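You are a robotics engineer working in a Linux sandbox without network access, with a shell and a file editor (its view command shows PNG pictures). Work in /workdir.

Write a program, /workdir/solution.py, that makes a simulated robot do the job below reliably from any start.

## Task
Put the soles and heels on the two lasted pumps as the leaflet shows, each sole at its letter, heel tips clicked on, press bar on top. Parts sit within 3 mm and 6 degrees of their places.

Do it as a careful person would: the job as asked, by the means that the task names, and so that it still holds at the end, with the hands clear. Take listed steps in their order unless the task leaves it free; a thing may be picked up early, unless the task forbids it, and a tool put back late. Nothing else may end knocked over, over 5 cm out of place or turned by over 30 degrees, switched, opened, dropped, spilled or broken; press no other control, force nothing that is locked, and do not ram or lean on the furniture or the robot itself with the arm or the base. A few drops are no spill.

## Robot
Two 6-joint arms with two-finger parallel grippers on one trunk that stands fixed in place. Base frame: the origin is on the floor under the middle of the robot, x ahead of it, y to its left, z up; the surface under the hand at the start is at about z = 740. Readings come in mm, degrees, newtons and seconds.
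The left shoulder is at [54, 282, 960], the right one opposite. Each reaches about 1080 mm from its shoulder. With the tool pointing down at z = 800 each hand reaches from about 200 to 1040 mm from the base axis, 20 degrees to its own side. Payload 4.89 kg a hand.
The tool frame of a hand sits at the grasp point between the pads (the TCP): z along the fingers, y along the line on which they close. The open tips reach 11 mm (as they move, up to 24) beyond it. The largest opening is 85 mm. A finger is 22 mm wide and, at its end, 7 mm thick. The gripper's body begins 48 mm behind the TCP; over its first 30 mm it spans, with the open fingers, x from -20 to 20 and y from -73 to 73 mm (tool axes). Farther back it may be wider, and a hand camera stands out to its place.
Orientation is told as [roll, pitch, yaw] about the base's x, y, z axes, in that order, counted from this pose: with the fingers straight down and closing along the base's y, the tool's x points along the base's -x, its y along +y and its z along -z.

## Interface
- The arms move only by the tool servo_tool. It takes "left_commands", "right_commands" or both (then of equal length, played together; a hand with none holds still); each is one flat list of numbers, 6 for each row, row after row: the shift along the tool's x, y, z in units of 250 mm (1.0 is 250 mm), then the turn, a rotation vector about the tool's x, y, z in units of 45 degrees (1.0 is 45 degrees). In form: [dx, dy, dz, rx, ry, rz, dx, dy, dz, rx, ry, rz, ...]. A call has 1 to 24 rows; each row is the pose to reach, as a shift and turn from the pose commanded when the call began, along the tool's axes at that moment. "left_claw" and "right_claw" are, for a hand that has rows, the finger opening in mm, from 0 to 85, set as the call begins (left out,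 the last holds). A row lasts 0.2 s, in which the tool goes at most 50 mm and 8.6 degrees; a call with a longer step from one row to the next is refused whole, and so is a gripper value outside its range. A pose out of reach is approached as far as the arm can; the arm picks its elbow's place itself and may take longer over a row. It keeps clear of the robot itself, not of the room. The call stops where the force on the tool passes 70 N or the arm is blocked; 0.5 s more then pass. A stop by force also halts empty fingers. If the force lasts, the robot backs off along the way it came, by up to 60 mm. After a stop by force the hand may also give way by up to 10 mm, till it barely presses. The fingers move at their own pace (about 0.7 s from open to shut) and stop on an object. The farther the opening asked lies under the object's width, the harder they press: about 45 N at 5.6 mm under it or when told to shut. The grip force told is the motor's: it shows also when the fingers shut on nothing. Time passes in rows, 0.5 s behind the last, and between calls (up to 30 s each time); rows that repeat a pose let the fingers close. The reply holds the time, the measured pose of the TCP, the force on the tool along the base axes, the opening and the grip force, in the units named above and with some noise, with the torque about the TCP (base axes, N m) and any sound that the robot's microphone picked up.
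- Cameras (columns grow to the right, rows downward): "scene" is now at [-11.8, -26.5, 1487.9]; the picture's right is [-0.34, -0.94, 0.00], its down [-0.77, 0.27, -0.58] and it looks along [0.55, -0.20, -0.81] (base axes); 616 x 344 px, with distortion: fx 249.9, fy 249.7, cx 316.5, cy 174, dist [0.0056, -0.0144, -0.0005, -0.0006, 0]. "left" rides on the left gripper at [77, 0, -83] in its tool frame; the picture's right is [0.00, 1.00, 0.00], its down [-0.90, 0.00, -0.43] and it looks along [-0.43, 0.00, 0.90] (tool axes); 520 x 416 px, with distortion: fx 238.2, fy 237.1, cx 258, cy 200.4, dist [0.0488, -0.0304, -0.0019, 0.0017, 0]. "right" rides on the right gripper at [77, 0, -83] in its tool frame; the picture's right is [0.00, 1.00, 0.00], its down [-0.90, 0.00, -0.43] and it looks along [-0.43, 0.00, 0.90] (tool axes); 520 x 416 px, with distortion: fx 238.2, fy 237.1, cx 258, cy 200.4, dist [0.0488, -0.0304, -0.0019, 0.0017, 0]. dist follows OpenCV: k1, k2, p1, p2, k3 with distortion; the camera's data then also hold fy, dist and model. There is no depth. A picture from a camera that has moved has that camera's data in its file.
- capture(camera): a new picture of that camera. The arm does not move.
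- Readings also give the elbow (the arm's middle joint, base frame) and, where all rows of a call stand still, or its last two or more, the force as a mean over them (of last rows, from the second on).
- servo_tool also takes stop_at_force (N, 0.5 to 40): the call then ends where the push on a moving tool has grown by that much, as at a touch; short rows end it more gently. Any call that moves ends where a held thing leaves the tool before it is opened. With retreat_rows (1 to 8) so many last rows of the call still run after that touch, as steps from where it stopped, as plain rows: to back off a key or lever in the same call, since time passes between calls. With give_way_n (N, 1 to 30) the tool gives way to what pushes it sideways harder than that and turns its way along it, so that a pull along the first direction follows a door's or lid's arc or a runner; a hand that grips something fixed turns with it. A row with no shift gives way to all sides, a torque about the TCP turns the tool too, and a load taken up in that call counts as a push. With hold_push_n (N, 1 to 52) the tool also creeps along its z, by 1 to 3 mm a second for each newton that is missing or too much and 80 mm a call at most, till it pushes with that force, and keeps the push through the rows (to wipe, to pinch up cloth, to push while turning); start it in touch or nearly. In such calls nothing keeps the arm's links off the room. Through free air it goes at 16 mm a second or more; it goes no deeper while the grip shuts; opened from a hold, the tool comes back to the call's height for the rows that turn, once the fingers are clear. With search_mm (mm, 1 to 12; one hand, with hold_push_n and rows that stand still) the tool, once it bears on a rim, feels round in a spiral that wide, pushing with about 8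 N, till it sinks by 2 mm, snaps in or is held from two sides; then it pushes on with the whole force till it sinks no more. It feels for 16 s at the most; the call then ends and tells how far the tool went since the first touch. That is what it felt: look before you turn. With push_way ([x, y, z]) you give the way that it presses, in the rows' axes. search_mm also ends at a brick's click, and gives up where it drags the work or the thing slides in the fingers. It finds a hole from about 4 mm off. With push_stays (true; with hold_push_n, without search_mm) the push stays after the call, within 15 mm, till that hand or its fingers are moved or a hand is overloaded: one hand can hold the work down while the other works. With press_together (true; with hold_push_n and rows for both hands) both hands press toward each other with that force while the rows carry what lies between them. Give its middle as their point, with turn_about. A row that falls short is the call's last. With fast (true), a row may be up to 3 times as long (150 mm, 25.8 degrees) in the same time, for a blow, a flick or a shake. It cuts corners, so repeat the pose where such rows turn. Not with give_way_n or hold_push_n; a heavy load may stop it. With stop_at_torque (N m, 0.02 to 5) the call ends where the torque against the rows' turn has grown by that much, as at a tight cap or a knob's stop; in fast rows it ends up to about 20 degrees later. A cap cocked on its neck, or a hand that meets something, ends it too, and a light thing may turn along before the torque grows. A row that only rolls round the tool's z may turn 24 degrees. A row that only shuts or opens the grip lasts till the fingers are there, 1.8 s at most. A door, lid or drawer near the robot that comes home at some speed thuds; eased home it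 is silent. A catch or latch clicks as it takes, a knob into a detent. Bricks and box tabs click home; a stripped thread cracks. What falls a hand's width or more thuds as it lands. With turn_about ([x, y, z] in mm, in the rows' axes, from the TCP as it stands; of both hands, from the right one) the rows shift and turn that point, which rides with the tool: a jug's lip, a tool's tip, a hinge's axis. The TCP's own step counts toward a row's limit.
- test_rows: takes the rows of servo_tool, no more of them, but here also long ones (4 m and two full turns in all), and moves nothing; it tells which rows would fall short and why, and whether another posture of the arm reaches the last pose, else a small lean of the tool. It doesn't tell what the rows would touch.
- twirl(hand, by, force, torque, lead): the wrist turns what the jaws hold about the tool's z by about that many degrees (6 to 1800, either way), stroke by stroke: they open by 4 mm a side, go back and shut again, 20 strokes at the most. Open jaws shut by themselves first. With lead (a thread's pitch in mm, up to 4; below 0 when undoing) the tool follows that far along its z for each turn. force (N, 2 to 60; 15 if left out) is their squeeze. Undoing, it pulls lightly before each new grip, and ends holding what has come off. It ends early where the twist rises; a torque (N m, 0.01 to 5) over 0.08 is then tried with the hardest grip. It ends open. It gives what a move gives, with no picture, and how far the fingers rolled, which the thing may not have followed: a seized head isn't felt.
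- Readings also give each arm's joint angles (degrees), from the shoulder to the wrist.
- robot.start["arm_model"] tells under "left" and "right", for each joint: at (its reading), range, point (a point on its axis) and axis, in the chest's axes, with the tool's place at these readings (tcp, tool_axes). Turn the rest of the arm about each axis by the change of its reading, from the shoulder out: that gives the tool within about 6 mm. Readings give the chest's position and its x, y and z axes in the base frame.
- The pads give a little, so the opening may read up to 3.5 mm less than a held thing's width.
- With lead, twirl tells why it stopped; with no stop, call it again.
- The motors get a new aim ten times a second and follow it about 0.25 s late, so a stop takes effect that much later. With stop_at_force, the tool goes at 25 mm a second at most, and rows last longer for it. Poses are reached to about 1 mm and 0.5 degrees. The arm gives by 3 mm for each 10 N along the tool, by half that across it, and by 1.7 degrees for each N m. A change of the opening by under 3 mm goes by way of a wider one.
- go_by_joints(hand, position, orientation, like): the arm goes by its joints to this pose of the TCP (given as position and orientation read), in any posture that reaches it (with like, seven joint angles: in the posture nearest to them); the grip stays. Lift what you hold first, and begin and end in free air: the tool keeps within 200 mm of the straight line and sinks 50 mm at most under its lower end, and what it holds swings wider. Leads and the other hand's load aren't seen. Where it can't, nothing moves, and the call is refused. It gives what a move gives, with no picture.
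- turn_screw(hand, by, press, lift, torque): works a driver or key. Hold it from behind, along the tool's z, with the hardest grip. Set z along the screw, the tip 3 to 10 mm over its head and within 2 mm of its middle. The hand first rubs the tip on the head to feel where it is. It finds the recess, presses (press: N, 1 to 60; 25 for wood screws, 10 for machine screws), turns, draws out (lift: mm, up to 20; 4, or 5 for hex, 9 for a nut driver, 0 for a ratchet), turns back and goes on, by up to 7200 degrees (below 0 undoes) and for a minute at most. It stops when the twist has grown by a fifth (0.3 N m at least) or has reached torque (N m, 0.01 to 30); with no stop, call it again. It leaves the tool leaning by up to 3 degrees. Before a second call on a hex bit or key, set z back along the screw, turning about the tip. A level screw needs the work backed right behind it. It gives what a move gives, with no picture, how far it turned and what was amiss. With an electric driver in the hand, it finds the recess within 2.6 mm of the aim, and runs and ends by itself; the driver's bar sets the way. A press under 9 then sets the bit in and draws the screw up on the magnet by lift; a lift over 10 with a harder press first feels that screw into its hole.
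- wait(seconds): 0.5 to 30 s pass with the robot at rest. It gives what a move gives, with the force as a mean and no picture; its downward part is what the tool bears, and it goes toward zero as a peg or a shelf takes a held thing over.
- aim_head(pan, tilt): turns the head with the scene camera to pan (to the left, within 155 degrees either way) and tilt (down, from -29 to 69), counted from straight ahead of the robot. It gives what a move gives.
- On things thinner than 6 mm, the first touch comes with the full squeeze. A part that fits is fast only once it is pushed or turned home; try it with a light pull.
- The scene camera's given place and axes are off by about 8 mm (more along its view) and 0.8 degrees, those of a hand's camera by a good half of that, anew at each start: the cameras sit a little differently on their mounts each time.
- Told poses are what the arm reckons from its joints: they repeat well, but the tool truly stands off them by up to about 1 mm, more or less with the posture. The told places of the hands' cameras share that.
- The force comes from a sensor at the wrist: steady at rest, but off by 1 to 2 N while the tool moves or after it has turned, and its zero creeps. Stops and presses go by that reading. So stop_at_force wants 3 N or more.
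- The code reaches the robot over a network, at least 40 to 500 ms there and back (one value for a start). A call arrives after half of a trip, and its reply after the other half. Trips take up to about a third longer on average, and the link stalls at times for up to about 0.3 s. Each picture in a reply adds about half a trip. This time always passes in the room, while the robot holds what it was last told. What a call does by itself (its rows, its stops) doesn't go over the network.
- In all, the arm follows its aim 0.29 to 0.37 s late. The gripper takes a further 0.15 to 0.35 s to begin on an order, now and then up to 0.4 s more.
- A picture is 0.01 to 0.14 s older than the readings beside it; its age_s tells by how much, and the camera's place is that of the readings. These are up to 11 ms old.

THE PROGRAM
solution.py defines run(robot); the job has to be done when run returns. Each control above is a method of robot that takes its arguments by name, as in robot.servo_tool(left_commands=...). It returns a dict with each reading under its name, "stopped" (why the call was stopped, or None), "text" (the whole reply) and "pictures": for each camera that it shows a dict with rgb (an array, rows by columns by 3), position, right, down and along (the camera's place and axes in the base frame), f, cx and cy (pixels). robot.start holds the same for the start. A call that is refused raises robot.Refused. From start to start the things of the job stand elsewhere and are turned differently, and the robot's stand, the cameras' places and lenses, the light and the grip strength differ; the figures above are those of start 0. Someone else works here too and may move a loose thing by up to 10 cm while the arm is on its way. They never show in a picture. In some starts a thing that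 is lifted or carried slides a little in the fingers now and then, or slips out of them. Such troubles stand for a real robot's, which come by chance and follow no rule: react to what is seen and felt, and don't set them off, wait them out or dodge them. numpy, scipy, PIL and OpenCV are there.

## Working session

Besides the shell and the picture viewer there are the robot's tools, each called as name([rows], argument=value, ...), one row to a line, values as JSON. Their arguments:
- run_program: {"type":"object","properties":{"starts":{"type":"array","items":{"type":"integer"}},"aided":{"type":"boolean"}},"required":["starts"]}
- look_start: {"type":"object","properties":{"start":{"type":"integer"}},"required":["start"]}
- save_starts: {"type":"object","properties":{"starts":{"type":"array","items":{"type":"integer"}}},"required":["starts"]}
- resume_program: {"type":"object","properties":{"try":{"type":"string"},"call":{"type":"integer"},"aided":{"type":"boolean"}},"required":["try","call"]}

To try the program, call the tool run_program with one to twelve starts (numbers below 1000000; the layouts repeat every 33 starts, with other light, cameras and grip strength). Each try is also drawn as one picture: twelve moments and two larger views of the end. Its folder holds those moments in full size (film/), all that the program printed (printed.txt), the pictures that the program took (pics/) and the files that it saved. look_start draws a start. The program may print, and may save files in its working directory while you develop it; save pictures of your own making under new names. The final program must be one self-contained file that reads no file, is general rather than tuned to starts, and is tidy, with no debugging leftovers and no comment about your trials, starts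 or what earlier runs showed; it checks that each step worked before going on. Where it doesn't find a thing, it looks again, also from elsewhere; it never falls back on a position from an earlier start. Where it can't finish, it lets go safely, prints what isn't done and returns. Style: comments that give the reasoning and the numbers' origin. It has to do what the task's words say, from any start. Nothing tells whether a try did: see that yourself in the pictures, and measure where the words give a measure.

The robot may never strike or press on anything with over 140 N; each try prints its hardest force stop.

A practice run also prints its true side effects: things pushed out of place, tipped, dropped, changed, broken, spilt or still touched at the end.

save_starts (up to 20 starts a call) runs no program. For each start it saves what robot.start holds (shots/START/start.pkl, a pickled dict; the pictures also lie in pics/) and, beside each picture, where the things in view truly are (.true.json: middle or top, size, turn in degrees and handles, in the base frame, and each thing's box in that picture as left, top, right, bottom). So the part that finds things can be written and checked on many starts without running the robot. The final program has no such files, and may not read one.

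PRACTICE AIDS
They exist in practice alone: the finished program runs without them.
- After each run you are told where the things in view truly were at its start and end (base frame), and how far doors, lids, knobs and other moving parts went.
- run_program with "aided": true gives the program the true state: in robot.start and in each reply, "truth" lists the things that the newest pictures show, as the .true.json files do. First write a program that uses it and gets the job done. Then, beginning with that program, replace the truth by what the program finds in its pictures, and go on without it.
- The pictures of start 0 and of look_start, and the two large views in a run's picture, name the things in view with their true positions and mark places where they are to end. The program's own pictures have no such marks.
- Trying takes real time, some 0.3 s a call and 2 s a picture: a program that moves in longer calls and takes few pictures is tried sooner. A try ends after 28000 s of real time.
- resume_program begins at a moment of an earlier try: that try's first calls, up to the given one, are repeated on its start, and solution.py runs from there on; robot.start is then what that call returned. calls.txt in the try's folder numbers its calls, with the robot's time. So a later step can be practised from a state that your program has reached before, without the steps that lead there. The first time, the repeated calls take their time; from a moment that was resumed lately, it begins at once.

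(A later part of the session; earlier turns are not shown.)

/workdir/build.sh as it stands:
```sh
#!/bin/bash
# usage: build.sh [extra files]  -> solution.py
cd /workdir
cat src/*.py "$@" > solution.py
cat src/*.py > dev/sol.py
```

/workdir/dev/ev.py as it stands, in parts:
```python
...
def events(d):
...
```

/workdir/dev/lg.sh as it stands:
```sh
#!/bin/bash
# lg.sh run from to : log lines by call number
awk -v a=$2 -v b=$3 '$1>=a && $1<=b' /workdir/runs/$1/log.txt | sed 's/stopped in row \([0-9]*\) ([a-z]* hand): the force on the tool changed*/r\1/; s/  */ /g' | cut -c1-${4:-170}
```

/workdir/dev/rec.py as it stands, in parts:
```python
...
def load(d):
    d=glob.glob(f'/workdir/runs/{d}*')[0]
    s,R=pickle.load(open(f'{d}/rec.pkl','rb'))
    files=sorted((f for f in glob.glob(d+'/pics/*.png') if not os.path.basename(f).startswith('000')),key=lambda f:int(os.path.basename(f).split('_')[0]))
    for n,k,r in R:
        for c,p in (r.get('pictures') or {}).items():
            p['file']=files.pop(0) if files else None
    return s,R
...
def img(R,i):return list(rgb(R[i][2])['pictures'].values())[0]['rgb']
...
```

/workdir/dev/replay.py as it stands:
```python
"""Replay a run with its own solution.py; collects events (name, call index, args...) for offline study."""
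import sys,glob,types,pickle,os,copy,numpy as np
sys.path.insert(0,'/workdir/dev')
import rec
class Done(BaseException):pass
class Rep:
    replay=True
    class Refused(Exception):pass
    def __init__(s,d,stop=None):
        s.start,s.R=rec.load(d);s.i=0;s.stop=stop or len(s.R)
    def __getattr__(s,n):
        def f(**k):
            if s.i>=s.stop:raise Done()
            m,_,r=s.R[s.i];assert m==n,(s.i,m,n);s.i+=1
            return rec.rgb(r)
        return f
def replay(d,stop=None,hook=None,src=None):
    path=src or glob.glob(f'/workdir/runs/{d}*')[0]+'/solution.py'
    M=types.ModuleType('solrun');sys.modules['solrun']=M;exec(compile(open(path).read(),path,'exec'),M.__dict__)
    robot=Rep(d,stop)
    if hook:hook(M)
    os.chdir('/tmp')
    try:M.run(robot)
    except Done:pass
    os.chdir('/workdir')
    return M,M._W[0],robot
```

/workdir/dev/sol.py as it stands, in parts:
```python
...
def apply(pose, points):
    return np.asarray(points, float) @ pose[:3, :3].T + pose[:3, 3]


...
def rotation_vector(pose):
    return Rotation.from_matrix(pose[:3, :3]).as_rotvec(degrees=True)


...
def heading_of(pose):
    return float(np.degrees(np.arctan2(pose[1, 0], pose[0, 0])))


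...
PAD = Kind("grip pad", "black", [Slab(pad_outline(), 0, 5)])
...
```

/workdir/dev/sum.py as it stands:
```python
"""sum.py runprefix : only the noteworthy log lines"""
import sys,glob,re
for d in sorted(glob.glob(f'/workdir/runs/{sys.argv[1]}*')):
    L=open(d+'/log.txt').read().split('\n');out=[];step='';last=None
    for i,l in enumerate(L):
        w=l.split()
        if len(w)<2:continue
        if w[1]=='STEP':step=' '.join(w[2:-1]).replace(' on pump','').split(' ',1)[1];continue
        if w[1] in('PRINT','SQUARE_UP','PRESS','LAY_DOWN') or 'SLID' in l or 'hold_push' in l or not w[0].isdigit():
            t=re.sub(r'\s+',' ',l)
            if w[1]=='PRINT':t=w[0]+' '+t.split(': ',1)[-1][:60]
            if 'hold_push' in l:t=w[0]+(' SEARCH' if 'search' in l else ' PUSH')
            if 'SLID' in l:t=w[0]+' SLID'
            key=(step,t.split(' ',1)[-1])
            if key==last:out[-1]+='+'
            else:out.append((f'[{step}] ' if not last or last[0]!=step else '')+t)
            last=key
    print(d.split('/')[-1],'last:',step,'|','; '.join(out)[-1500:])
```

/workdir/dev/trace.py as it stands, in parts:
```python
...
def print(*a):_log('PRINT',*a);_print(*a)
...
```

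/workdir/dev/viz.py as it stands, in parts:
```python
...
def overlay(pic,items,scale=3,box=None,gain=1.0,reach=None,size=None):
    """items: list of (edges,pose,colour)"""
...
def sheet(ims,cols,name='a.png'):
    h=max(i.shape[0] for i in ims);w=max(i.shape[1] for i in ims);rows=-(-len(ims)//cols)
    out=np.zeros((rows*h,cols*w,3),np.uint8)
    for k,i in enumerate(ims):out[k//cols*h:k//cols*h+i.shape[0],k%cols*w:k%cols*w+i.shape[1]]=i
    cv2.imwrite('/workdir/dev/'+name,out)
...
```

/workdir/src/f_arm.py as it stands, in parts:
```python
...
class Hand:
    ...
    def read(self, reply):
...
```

```bash
cd /workdir && ./build.sh dev/trace.py && cat > dev/x2.py <<'E'
import sys;sys.path.insert(0,'dev')
from ev import *
for d in sys.argv[1:]:
    try:
        EV,pics,jig=events(d);print(d,len(EV))
    except Exception as e:print(d,'ERR',repr(e))
E
export OMP_NUM_THREADS=1; (timeout 560 python3 dev/x2.py 017_start47 017_start40 017_start45 | tail -4 &  timeout 560 python3 dev/x2.py 017_start53 017_start54 017_start65 | tail -4; wait); ls dev/*.pkl
```

```text
steel shank on pump R: the fingers did not close on the cork filler as they should
steel shank on pump R: the fingers did not close on the cork filler as they should
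steel shank on pump R: the cork filler slipped out
017_start65 717
017_start40 528
steel shank on pump R: the steel shank is not to be made out in the fingers
heel lift on pump R: no clear way for the right hand
017_start45 618
dev/col.pkl
dev/ev_015.pkl
dev/ev_017_start40.pkl
dev/ev_017_start45.pkl
dev/ev_017_start47.pkl
dev/ev_017_start53.pkl
dev/ev_017_start54.pkl
dev/ev_017_start65.pkl
dev/gt.pkl
dev/jig0.pkl
dev/left28.pkl
dev/left28b.pkl
dev/parts28.pkl
dev/parts28b.pkl
dev/survey.pkl
```

```bash
cd /workdir && cat > dev/x2.py <<'E'
import sys;sys.path.insert(0,'dev')
from ev import *
from viz import *
EV,pics,jig=events('017_start47')
ims=[]
for n in (374,350):
  es=[e for e in EV if e['n']==n]
  for e in es:
    T,sh=e['res'];print(n,e['who'],np.round(apply(e['pose'],PAD.centre),1),round(heading_of(e['pose']),1),'->',np.round(apply(T,PAD.centre),1),np.round(rotation_vector(T),1),round(sh,2))
  e=es[-1];P=pics(e)
  for p in P:
    ims.append(overlay(p,[(PAD.edges,e['res'][0],(0,255,0))],size=(500,400),reach=1.5,gain=1.5))
sheet(ims,2)
E
export OMP_NUM_THREADS=1; timeout 200 python3 dev/x2.py
```

```text
374 verify [ 750.4 -233.1  875.9] -0.2 -> [ 750.6 -232.6  876.2] [ 0.1 -0.1  0.2] 0.8
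374 verify [ 750.6 -231.8  876.6] 2.9 -> [ 750.6 -232.7  876.3] [ 2.8 -0.1  0.1] 0.79
374 verify [ 750.3 -231.8  876.9] 2.8 -> [ 750.6 -232.7  876.4] [3.2 0.2 0.1] 0.81
374 verify [ 749.7 -231.4  879.1] 2.8 -> [ 750.2 -232.3  877.5] [-0.6 -6.8  1.4] 0.72
350 verify [ 750.4 -108.4  875.7] -0.1 -> [ 750.6 -108.4  876. ] [-0.2 -0.1  0.3] 0.81
350 verify [ 750.3 -108.3  876.1] 0.5 -> [ 750.6 -108.3  876. ] [-2.5  0.5  0.4] 0.77
350 verify [ 750.5 -108.5  875.7] 0.3 -> [ 750.5 -108.2  875.9] [-2.6 -0.   0. ] 0.78
350 verify [ 750.5 -108.5  875.2] 1.8 -> [ 750.6 -108.3  876.1] [-2.1  0.1  0.2] 0.78
350 verify [ 751.8 -110.2  880.1] 1.7 -> [ 751.1 -109.5  879.2] [18.8  6.7 -0.6] 0.53
```

View /workdir/dev/a.png

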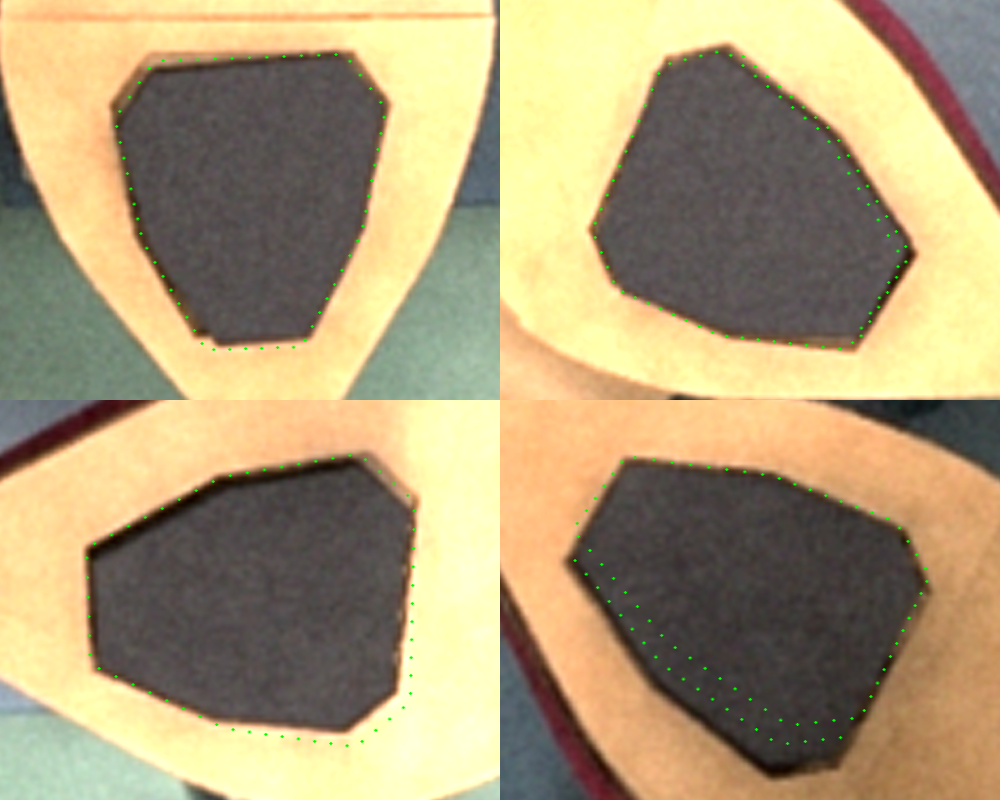

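```bash
cd /workdir && cat > dev/x3.py <<'E'
import glob,re,sys
for kind in sys.argv[2:]:
  print(kind)
  for d in sorted(glob.glob('/workdir/runs/'+sys.argv[1]+'*')):
    L=open(d+'/log.txt').read().split('\n');step='';out=[]
    for i,l in enumerate(L):
        w=l.split()
        if len(w)<2:continue
        if w[1]=='STEP':step=l
        if kind in step and 'claw' in l and 'part(' in l and 'LAY' not in ''.join(L[i-5:i]):
            p=re.search(r'part\((\S+) (\S+) (\S+)\)',l)
            s=[x for x in L[max(i-6,0):i] if 'sight' in x]
            tz=re.search(r'true\((\S+) (\S+) (\S+)\)',s[-1]).group(3) if s and 'true' in s[-1] else '?'
            n=[x for x in L[i:i+3] if 'inspect' in x]
            e=re.search(r'true\((\S+) (\S+) (\S+)\)',n[0]).group(3) if n and 'true' in n[0] else '?'
            out.append(f"{p.group(3)}{'S' if 'STOP' in L[i-1] else '-'}[{tz}]>{e}")
    print('  ',d[-11:],'  '.join(out))
E
python3 dev/x3.py '01[67]' shank cork outsole pad "heel tip" bar
```

```text
shank
   016_start35 4.1-[0.4]>-0.5  4.1S[-1.3]>-0.4
   016_start36 4.9S[1.3]>0.1  4.5S[0.5]>0.1
   016_start40 4.8S[-0.1]>-0.7  4.1S[0.2]>-0.7
   017_start40 5.7S[-0.2]>-0.4  5.5-[0.9]>-0.3
   017_start45 5.6S[0.1]>-0.4  6.3S[-0.3]>-0.6
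   017_start47 6.2S[0.0]>0.2  5.3S[-1.5]>0.0
   017_start53 6.6S[-1.6]>-1.0  6.4S[-0.7]>-1.0
   017_start54 5.7S[-1.8]>-0.1  6.9S[0.3]>-0.2
   017_start65 5.6S[0.8]>-0.0  5.3S[-0.8]>0.1
cork
   016_start35 3.0S[0.8]>-0.4  4.7S[1.4]>-0.3
   016_start36 5.7S[0.2]>0.1  5.6S[0.8]>0.1
   016_start40 5.0S[-0.2]>1.3
   017_start40 4.0S[-0.4]>-0.3  5.2S[0.2]>-0.3
   017_start45 4.9S[-0.6]>-0.5  4.8S[0.1]>-0.7
   017_start47 1.3-[1.7]>2.3  3.9S[0.1]>0.1
   017_start53 4.3S[-0.8]>-1.0  2.1-[-0.5]>-1.1
   017_start54 3.8S[0.1]>-0.0  4.4S[0.1]>-0.1
   017_start65 4.5S[-0.1]>0.0  2.5S[0.1]>0.2
outsole
   016_start35 0.1S[-0.1]>-0.8  0.3S[-0.1]>0.2
   016_start36 1.7S[0.7]>0.7  1.1S[0.8]>-0.3
   016_start40 
   017_start40 3.5S[-0.5]>0.3  0.9S[-0.0]>-0.7
   017_start45 1.5S[0.1]>0.1  0.3S[-0.9]>-0.0
   017_start47 -0.1S[0.1]>0.9  1.5S[-0.0]>0.7
   017_start53 -0.1S[-0.4]>-1.4  -0.3S[-1.5]>-0.4
   017_start54 1.4S[0.4]>-0.5  0.3S[0.3]>0.4
   017_start65 0.2S[0.6]>0.6  0.8S[0.9]>-0.2
pad
   016_start35 -0.4-[1.1]>-0.4  1.0S[1.5]>1.7
   016_start36 1.9S[1.9]>1.1  1.7S[1.4]>0.1
   016_start40 
   017_start40 0.1-[-0.1]>-0.3  -0.2-[0.4]>-0.3
   017_start45 -1.0-[-0.6]>-0.5  1.2-[0.4]>-0.7
   017_start47 4.0S[0.9]>0.3  3.0S[0.4]>2.1
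   017_start53 -0.0-[0.3]>-0.0  3.5S[-1.2]>-1.1
   017_start54 2.8S[1.2]>-0.0  4.0S[-0.8]>-0.1
   017_start65 -0.1-[0.3]>0.0  2.3S[1.7]>0.2
heel tip
   016_start35 -1.6-[0.5]>-0.7  0.0S[?]>?
   016_start36 -2.2-[0.7]>-0.1  -2.5-[?]>?
   016_start40 
   017_start40 -0.1S[0.4]>-0.6  0.2S[?]>?
   017_start45 -1.4-[1.4]>-0.6  1.3S[?]>?
   017_start47 0.5S[1.8]>-0.0  0.5S[?]>?
   017_start53 -0.3S[0.1]>-1.1  -1.9-[?]>?
   017_start54 0.4S[0.3]>-0.4  -0.3-[?]>?
   017_start65 -1.3S[1.7]>-0.2  0.5S[?]>?
bar
   016_start35 -0.6S[0.8]>0.6
   016_start36 -0.9-[1.5]>1.1
   016_start40 
   017_start40 -0.3S[0.7]>0.7
   017_start45 -1.4S[1.5]>0.4
   017_start47 1.6S[1.6]>2.2  2.4-[0.1]>2.2  2.4-[1.0]>2.2
   017_start53 -0.1S[0.1]>-0.1
   017_start54 0.6S[0.8]>0.9
   017_start65 1.0S[1.1]>1.1
```

```bash
cd /workdir && dev/lg.sh 017_start47 694 900 190 | grep -v "  play\| play "; ls runs/017_start47 runs/017_start47/film
```

```text
703 close r press bar 0.86(439 -181 744)h80 t0 true(-0.4 0.6 1.3)y-0 t0
703 pick r c0.0 tip(0.0 0.0 1.5) z(0.00 0.00 -1.00) x(-1.0 0.0 0.0) w24/40 drop 0.0 out(0 0 8)
710 sight 0.92/1 (-0.1 -0.1 -0.4)(0.2 -0.1 0.1) true(-0.0 -0.2 0.5)y0 t0
712 sight 0.91/1 (-0.0 -0.1 -0.1)(-0.4 0.1 0.0) true(-0.2 0.2 1.6)y0 t1
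714 sight 0.92/1 (-0.0 -0.0 -0.1)(-0.3 0.2 0.0) true(-0.4 0.0 0.9)y0 t0
717 sight 0.87/1 (-0.0 -0.0 -0.0)(-0.2 -0.0 -0.0) true(-0.3 -0.1 1.6)y-0 t1
726 inspect (0.4 0.2 0.2)(0.7 5.2 179.9) 0.85 true(-0.7 0.5 2.2)y0 t3
726 PRINT press bar: it is 0.4 mm and 180.0 degrees off
730 close r press bar 0.88(750 -170 885)h-90 t3 true(0.3 -0.4 0.9)y-180 t3
730 pick r c6.1 tip(30.0 0.0 5.6) z(0.00 0.00 -1.00) x(-1.0 0.0 0.0) w24/40 drop 5.0 out(0 0 8)
738 sight 0.84/1 (-0.1 -0.1 -0.5)(-0.2 -0.3 -0.1) true(-0.3 -0.0 0.8)y-180 t3
740 sight 0.84/1 (-0.0 -0.0 -0.2)(0.1 -0.4 0.0) true(-1.0 -0.3 1.0)y-179 t1
742 sight 0.84/1 (-0.0 -0.0 0.1)(-0.1 -0.0 -0.0) true(0.0 0.1 1.0)y-180 t0
745 sight 0.83/1 (-0.0 -0.0 0.0)(0.1 -0.1 0.0) true(-0.7 0.3 0.1)y-180 t0
754 inspect (0.2 0.0 0.2)(-0.7 -5.2 -179.9) 0.85 true(-0.7 0.5 2.2)y-180 t3
754 PRINT press bar: it is 0.3 mm and 180.0 degrees off
758 close r press bar 0.86(750 -170 885)h-90 t3 true(0.2 -0.1 1.0)y0 t3
758 pick r c6.1 tip(-30.0 0.0 5.6) z(0.00 0.00 -1.00) x(-1.0 0.0 0.0) w24/40 drop 5.0 out(0 0 8)
766 sight 0.68/1 (0.4 -0.1 -0.1)(0.4 -0.6 -0.1) true(0.3 -0.1 1.4)y0 t3
768 sight 0.73/1 (0.2 -0.0 -0.2)(-0.1 0.0 0.0) true(0.1 0.9 1.4)y0 t1
770 sight 0.72/1 (0.1 -0.0 -0.1)(0.1 0.4 -0.0) true(-0.3 0.4 1.2)y1 t1
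773 sight 0.74/1 (0.1 0.0 -0.0)(0.1 0.3 0.0) true(-0.0 0.3 1.0)y0 t0
782 inspect (-0.3 0.2 0.1)(-0.7 -4.8 179.8) 0.89 true(-0.7 0.5 2.2)y0 t3
782 PRINT press bar: it is 0.4 mm and 179.9 degrees off
786 close r press bar 0.84(751 -170 884)h90 t3 true(0.1 0.4 1.2)y-180 t3
786 pick r c6.8 tip(-25.7 0.0 7.5) z(0.17 0.00 -0.98) x(-1.0 0.0 -0.2) w24/40 drop 5.0 out(0 0 8)
792 PRINT press bar: the press bar slipped out
802 around 
828 survey jig plate 1.00(662 -171 744)h-0 t0 | parts board 0.74(610 132 742)h-4 t0 | parts board 0.76(694 -442 742)h-0 t0
828 PRINT press bar: no press bar is to be seen
857 survey jig plate 1.00(662 -171 744)h-0 t0 | parts board 0.63(609 133 743)h-4 t0 | parts board 0.87(694 -442 742)h-0 t0
857 PRINT press bar: no press bar is to be seen
884 survey jig plate 1.00(662 -171 744)h-0 t0 | parts board 0.66(609 132 743)h-4 t0 | parts board 0.67(694 -442 742)h-0 t0
884 PRINT press bar: no press bar is to be seen
runs/017_start47:
calls.txt
film
film.png
log.txt
pics
printed.txt
rec.pkl
solution.py

runs/017_start47/film:
00_0s.png
01_52s.png
02_104s.png
03_206s.png
04_331s.png
05_461s.png
06_712s.png
07_980s.png
08_1208s.png
09_1414s.png
10_1749s.png
11_1954s.png
```

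```bash
cd /workdir && cat > dev/x2.py <<'E'
import sys;sys.path.insert(0,'dev')
from rec import *
s,R=load('017_start47')
ims=[]
for i in range(786,803):
    n,k,r=R[i]
    ts=[(np.round(t['centre'],1).tolist(),t['yaw'],t.get('tilt')) for t in (r.get('truth') or []) if t['name']=='press bar']
    print(i+1,n,ts,r.get('right_position'),r.get('right_grip_width'),r.get('heard'),(r.get('stopped') or '')[:80])
    if r.get('pictures'):ims.append(img(R,i))
Image.fromarray(np.hstack(ims[-2:])).save('/tmp/a.png')
E
OMP_NUM_THREADS=1 python3 dev/x2.py
```

```text
787 servo_tool [([750.0, -170.0, 898.0], -90.0, 3)] [749.4, -200.3, 956.0] 40.0 None 
788 capture [([750.0, -170.0, 898.0], -90.0, 3)] None None None 
789 servo_tool [([750.0, -170.0, 898.0], -90.0, 3)] [748.7, -200.2, 918.9] 40.0 None 
790 servo_tool [([750.0, -170.0, 898.0], -90.0, 3)] [749.2, -200.1, 910.6] 40.0 None 
791 servo_tool [([750.0, -170.0, 898.0], -90.0, 3)] [749.2, -200.1, 910.7] 24.0 None 
792 servo_tool [([757.0, -167.0, 906.0], -87.0, 8)] [749.1, -199.6, 963.6] 14.1 None stopped in row 7 (right hand): the held thing left the tool; the commanded pose 
793 servo_tool [([757.0, -167.0, 906.0], -87.0, 8)] [749.1, -199.7, 963.2] 14.1 None 
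794 servo_tool [([757.0, -167.0, 906.0], -87.0, 8)] [749.4, -200.0, 993.6] 14.1 None 
795 servo_tool [([757.0, -167.0, 906.0], -87.0, 8)] [664.9, -114.4, 910.0] 14.1 None 
796 servo_tool [([757.0, -167.0, 906.0], -87.0, 8)] [664.9, -114.4, 910.0] 85.1 None 
797 capture [([757.0, -167.0, 906.0], -87.0, 8)] None None None 
798 servo_tool [([757.0, -167.0, 906.0], -87.0, 8)] [726.1, -233.2, 955.0] 85.1 None 
799 servo_tool [([757.0, -167.0, 906.0], -87.0, 8)] [746.1, -271.6, 910.0] 85.1 None 
800 capture [([757.0, -167.0, 906.0], -87.0, 8)] None None None 
801 servo_tool [([757.0, -167.0, 906.0], -87.0, 8)] [726.7, -35.5, 882.6] 85.1 None 
802 capture [([757.0, -167.0, 906.0], -87.0, 8)] None None None 
803 servo_tool [([757.0, -167.0, 906.0], -87.0, 8)] [379.3, -388.4, 1119.5] 85.1 None 
```

View /tmp/a.png

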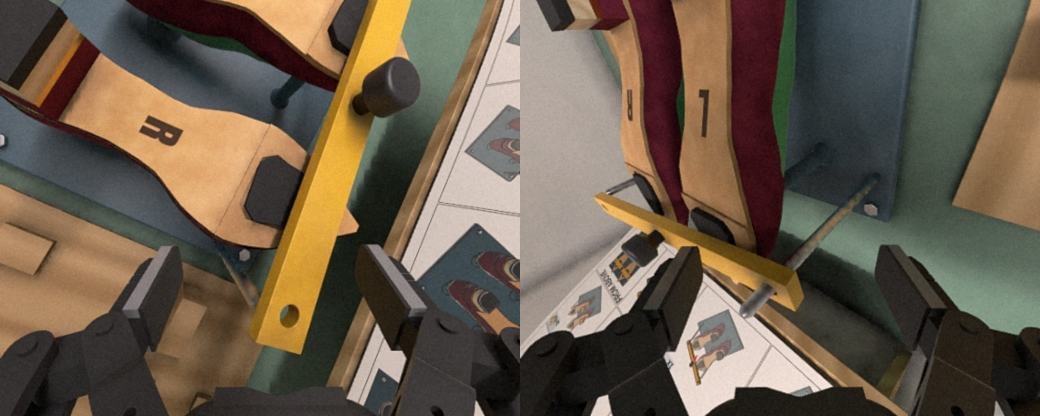

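```bash
cd /workdir && python3 dev/sum.py 017 | cut -c1-900; grep -n "STEP heel tip on pump L" runs/017_start53/log.txt | head -1; awk '/STEP heel tip on pump L/,/STEP heel tip on pump R/' runs/017_start53/log.txt | sed 's/  */ /g; s/stopped in row \([0-9]*\) ([a-z]* hand): the force on the tool changed*/r\1/' | cut -c1-170 | tail -14
```

```text
017_start40 last: bar | [filler L] 117 the fingers did not close on the cork filler as they should; [outsole L] 195 SQUARE_UP; [pad L] 259 SQUARE_UP; [lift R] 452 SLID+
017_start45 last: bar | [shank R] 89 the steel shank is not to be made out in the fingers; 89 LAY_DOWN; [outsole R] 208 SLID+; [lift R] 416 no clear way for the right hand; [tip L] 463 PUSH
017_start47 last: bar | [shank L] 64 LAY_DOWN+; 107 SEARCH; 115 SQUARE_UP+; [filler L] 192 SQUARE_UP+; [outsole L] 265 the left outsole is not to be made out in the fingers; 265 LAY_DOWN; 283 SLID; [bar] 614 SEARCH++; 636 the press bar doesn't go on; 636 LAY_DOWN; 648 the press bar seems to have been moved; 669 SEARCH; 673 SLID; 681 SEARCH+; 693 the press bar doesn't go on; 693 LAY_DOWN; 726 it is 0.4 mm and 180.0 degrees off; 754 it is 0.3 mm and 180.0 degrees off; 782 it is 0.4 mm and 179.9 degrees off; 792 the press bar slipped out; 828 no press bar is to be seen++
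017_start53 last: bar | [shank R] 107 SQUARE_UP; [filler L] 136 LAY_DOWN; [outsole L] 201 SLID; [outsole R] 228 SLID; [pad L] 268 SQUARE_UP+; [block R] 369 the heel block slipped out; [tip L] 540 PRESS; 544 PUSH; [tip R] 569 PUSH
017_start54 last: bar | [shank R] 91 the fingers did not close on the steel shank as they should; 103 the steel shank is not to be made out in the fingers; 103 LAY_DOWN+; [filler R] 202 SQUARE_UP; [outsole R] 259 SLID
017_start65 last: bar | [shank L] 62 the steel shank is not to be made out in the fingers; 62 LAY_DOWN; 95 SQUARE_UP+; [shank R] 130 the fingers did not close on the cork filler as they should+; 154 the cork filler slipped out; 174 LAY_DOWN; [pad R] 360 SQUARE_UP+
252:516 STEP heel tip on pump L 99
524 play r 6 stop_at_f=6 off(0.2 0.0 0.4) F(-0.1 0.5 -0.3) w 58.4 
525 play r 1 claw 32 off(0.0 0.0 0.0) F(-0.4 0.2 -0.3) w 42.0 
527 sight 0.82/1 (-0.1 0.0 -0.2)(-0.2 -0.2 -0.1) true(-0.8 0.5 -0.8)y-0 t0
529 sight 0.82/1 (0.0 0.0 0.0)(-0.2 -0.1 -0.1) true(-1.2 0.7 -0.6)y0 t0
531 sight 0.85/1 (-0.0 0.0 -0.0)(0.0 0.0 -0.0) true(-0.6 0.0 0.1)y0 t0
533 play r 10 stop_at_f=6 STOP r10 off(0.1 0.1 1.7) F(0.5 -0.8 0.5) w 42.0 part(0.1 0.1 -0.3)(0.2 -0.1 0.4) heard=snap
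534 play r 1 claw 50 off(0.0 0.0 0.0) F(0.7 0.2 -0.1) w 50.4 part(0.1 0.1 -0.3)(0.3 -0.1 0.4)
540 inspect (0.3 0.3 -0.1)(-1.9 4.6 0.2) 0.85 true(-0.3 0.3 -1.1)y0 t0
540 PRESS
542 play r 9 stop_at_f=5 off(0.4 -0.6 0.2) F(-0.4 0.3 0.6) w 0.0 
543 play r 5 stop_at_f=5 off(-0.3 -0.4 1.4) F(-0.6 -0.7 4.7) w 0.0 
544 play r 4 hold_push=25 off(0.0 0.1 -0.4) F(-5.1 -0.9 25.4) w 0.0 
550 inspect (0.1 0.2 -0.3)(-0.3 0.9 0.5) 0.86 true(-0.3 0.3 -1.1)y0 t0
550 STEP heel tip on pump R 102
```

```bash
cd /workdir && dev/lg.sh 017_start40 440 475 170; echo; awk '/STEP right outsole/,/STEP grip pad on pump L/' runs/017_start45/log.txt | sed 's/  */ /g; s/stopped in row \([0-9]*\) ([a-z]* hand): the force on the tool changed*/r\1/' | cut -c1-170 | grep -v play
```

```text
440 inspect (0.5 -0.6 -1.0)(-0.0 0.3 0.6) 0.87 true(0.1 -0.4 -0.6)y0 t0
440 STEP heel lift on pump R 83
445 close r heel lift 0.95(908 -565 746)h-72 t0 true(-0.0 0.4 -0.2)y-0 t0
445 pick r c4.6 tip(-0.2 8.3 5.3) z(0.00 0.34 -0.94) x(-0.0 0.9 0.3) w49/65 drop 0.0 out(0 0 8)
448 play r 10 stop_at_f=6 off(0.1 -0.6 -0.3) F(0.4 0.1 0.7) w 65.3 
449 play r 5 stop_at_f=6 off(-0.3 -0.2 0.5) F(0.0 0.0 -0.1) w 65.3 
450 play r 1 claw 39 off(0.0 -0.1 0.1) F(0.0 0.0 0.0) w 48.4 
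452 sight 0.58/25 (0.1 -1.8 -4.2)(12.8 0.1 0.5) SLID true(3.2 1.6 4.0)y-0 t0
454 sight 0.84/12 (0.1 3.3 2.4)(-11.4 0.1 0.0) SLID true(-0.4 0.4 -0.1)y-0 t13
456 sight 0.90/1 (0.1 0.0 0.2)(-0.5 -0.3 -0.0) true(-0.3 0.1 -0.3)y0 t1
458 play r 10 stop_at_f=6 off(-0.3 0.2 -0.2) F(0.3 0.0 -0.2) w 48.4 part(-0.3 0.1 9.3)(-0.1 0.1 -0.1)
459 sight 0.87/1 (0.0 0.1 0.1)(0.1 0.1 -0.0) true(-0.6 -0.7 0.0)y0 t1
460 play r 3 stop_at_f=8 off(0.0 0.0 0.4) F(0.1 -0.4 0.0) w 48.4 part(-0.3 0.2 3.4)(0.0 0.2 -0.1)
461 play r 6 stop_at_f=5 STOP r6 off(0.3 -0.2 2.8) F(-0.2 0.4 0.8) w 48.4 part(0.0 0.1 -0.2)(0.1 0.1 -0.0)
462 play r 1 claw 57 off(0.0 0.0 0.0) F(0.6 0.2 0.0) w 58.0 part(0.0 0.1 -0.2)(0.1 0.1 -0.0)
468 inspect (0.1 -0.1 -0.4)(-0.1 0.5 -0.6) 0.93 true(0.2 -0.4 -0.5)y0 t0
468 STEP heel tip on pump L 87
472 close r heel tip 0.83(769 97 758)h0 t1 true(-0.1 -0.4 -0.3)y-0 t0
472 pick r c0.0 tip(8.0 0.0 1.5) z(0.00 0.00 -1.00) x(-1.0 0.0 0.0) w42/58 drop 0.0 out(0 0 8)
475 play r 10 stop_at_f=6 off(-0.3 -0.1 0.2) F(0.0 0.8 0.0) w 58.8 

197 STEP right outsole on pump R 68
201 close r right outsole 0.87(628 -366 757)h5 t13 true(0.1 -0.1 -0.7)y-2 t13
201 pick r c3.5 tip(61.6 -0.6 9.7) z(0.24 0.00 -0.97) x(-1.0 0.0 -0.2) w44/60 drop 0.0 out(0 0 8)
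208 sight 0.50/25 (-0.2 -1.9 3.2)(-1.3 2.5 1.6) SLID true(0.8 0.4 1.2)y-1 t13
210 sight 0.98/1 (1.1 -1.2 -2.1)(0.4 -2.1 1.1) SLID true(0.3 0.3 -0.3)y-0 t2
212 sight 0.97/1 (0.2 -0.0 -0.3)(0.0 -0.3 -0.0) true(0.3 0.2 0.0)y0 t0
215 sight 0.95/1 (-0.0 -0.0 0.2)(-0.1 0.1 0.0) true(1.0 -0.2 -0.9)y0 t1
224 inspect (-0.1 -0.2 0.1)(-0.0 -0.2 -0.0) 0.84 true(0.1 -0.2 -0.0)y0 t0
224 STEP grip pad on pump L 73
```

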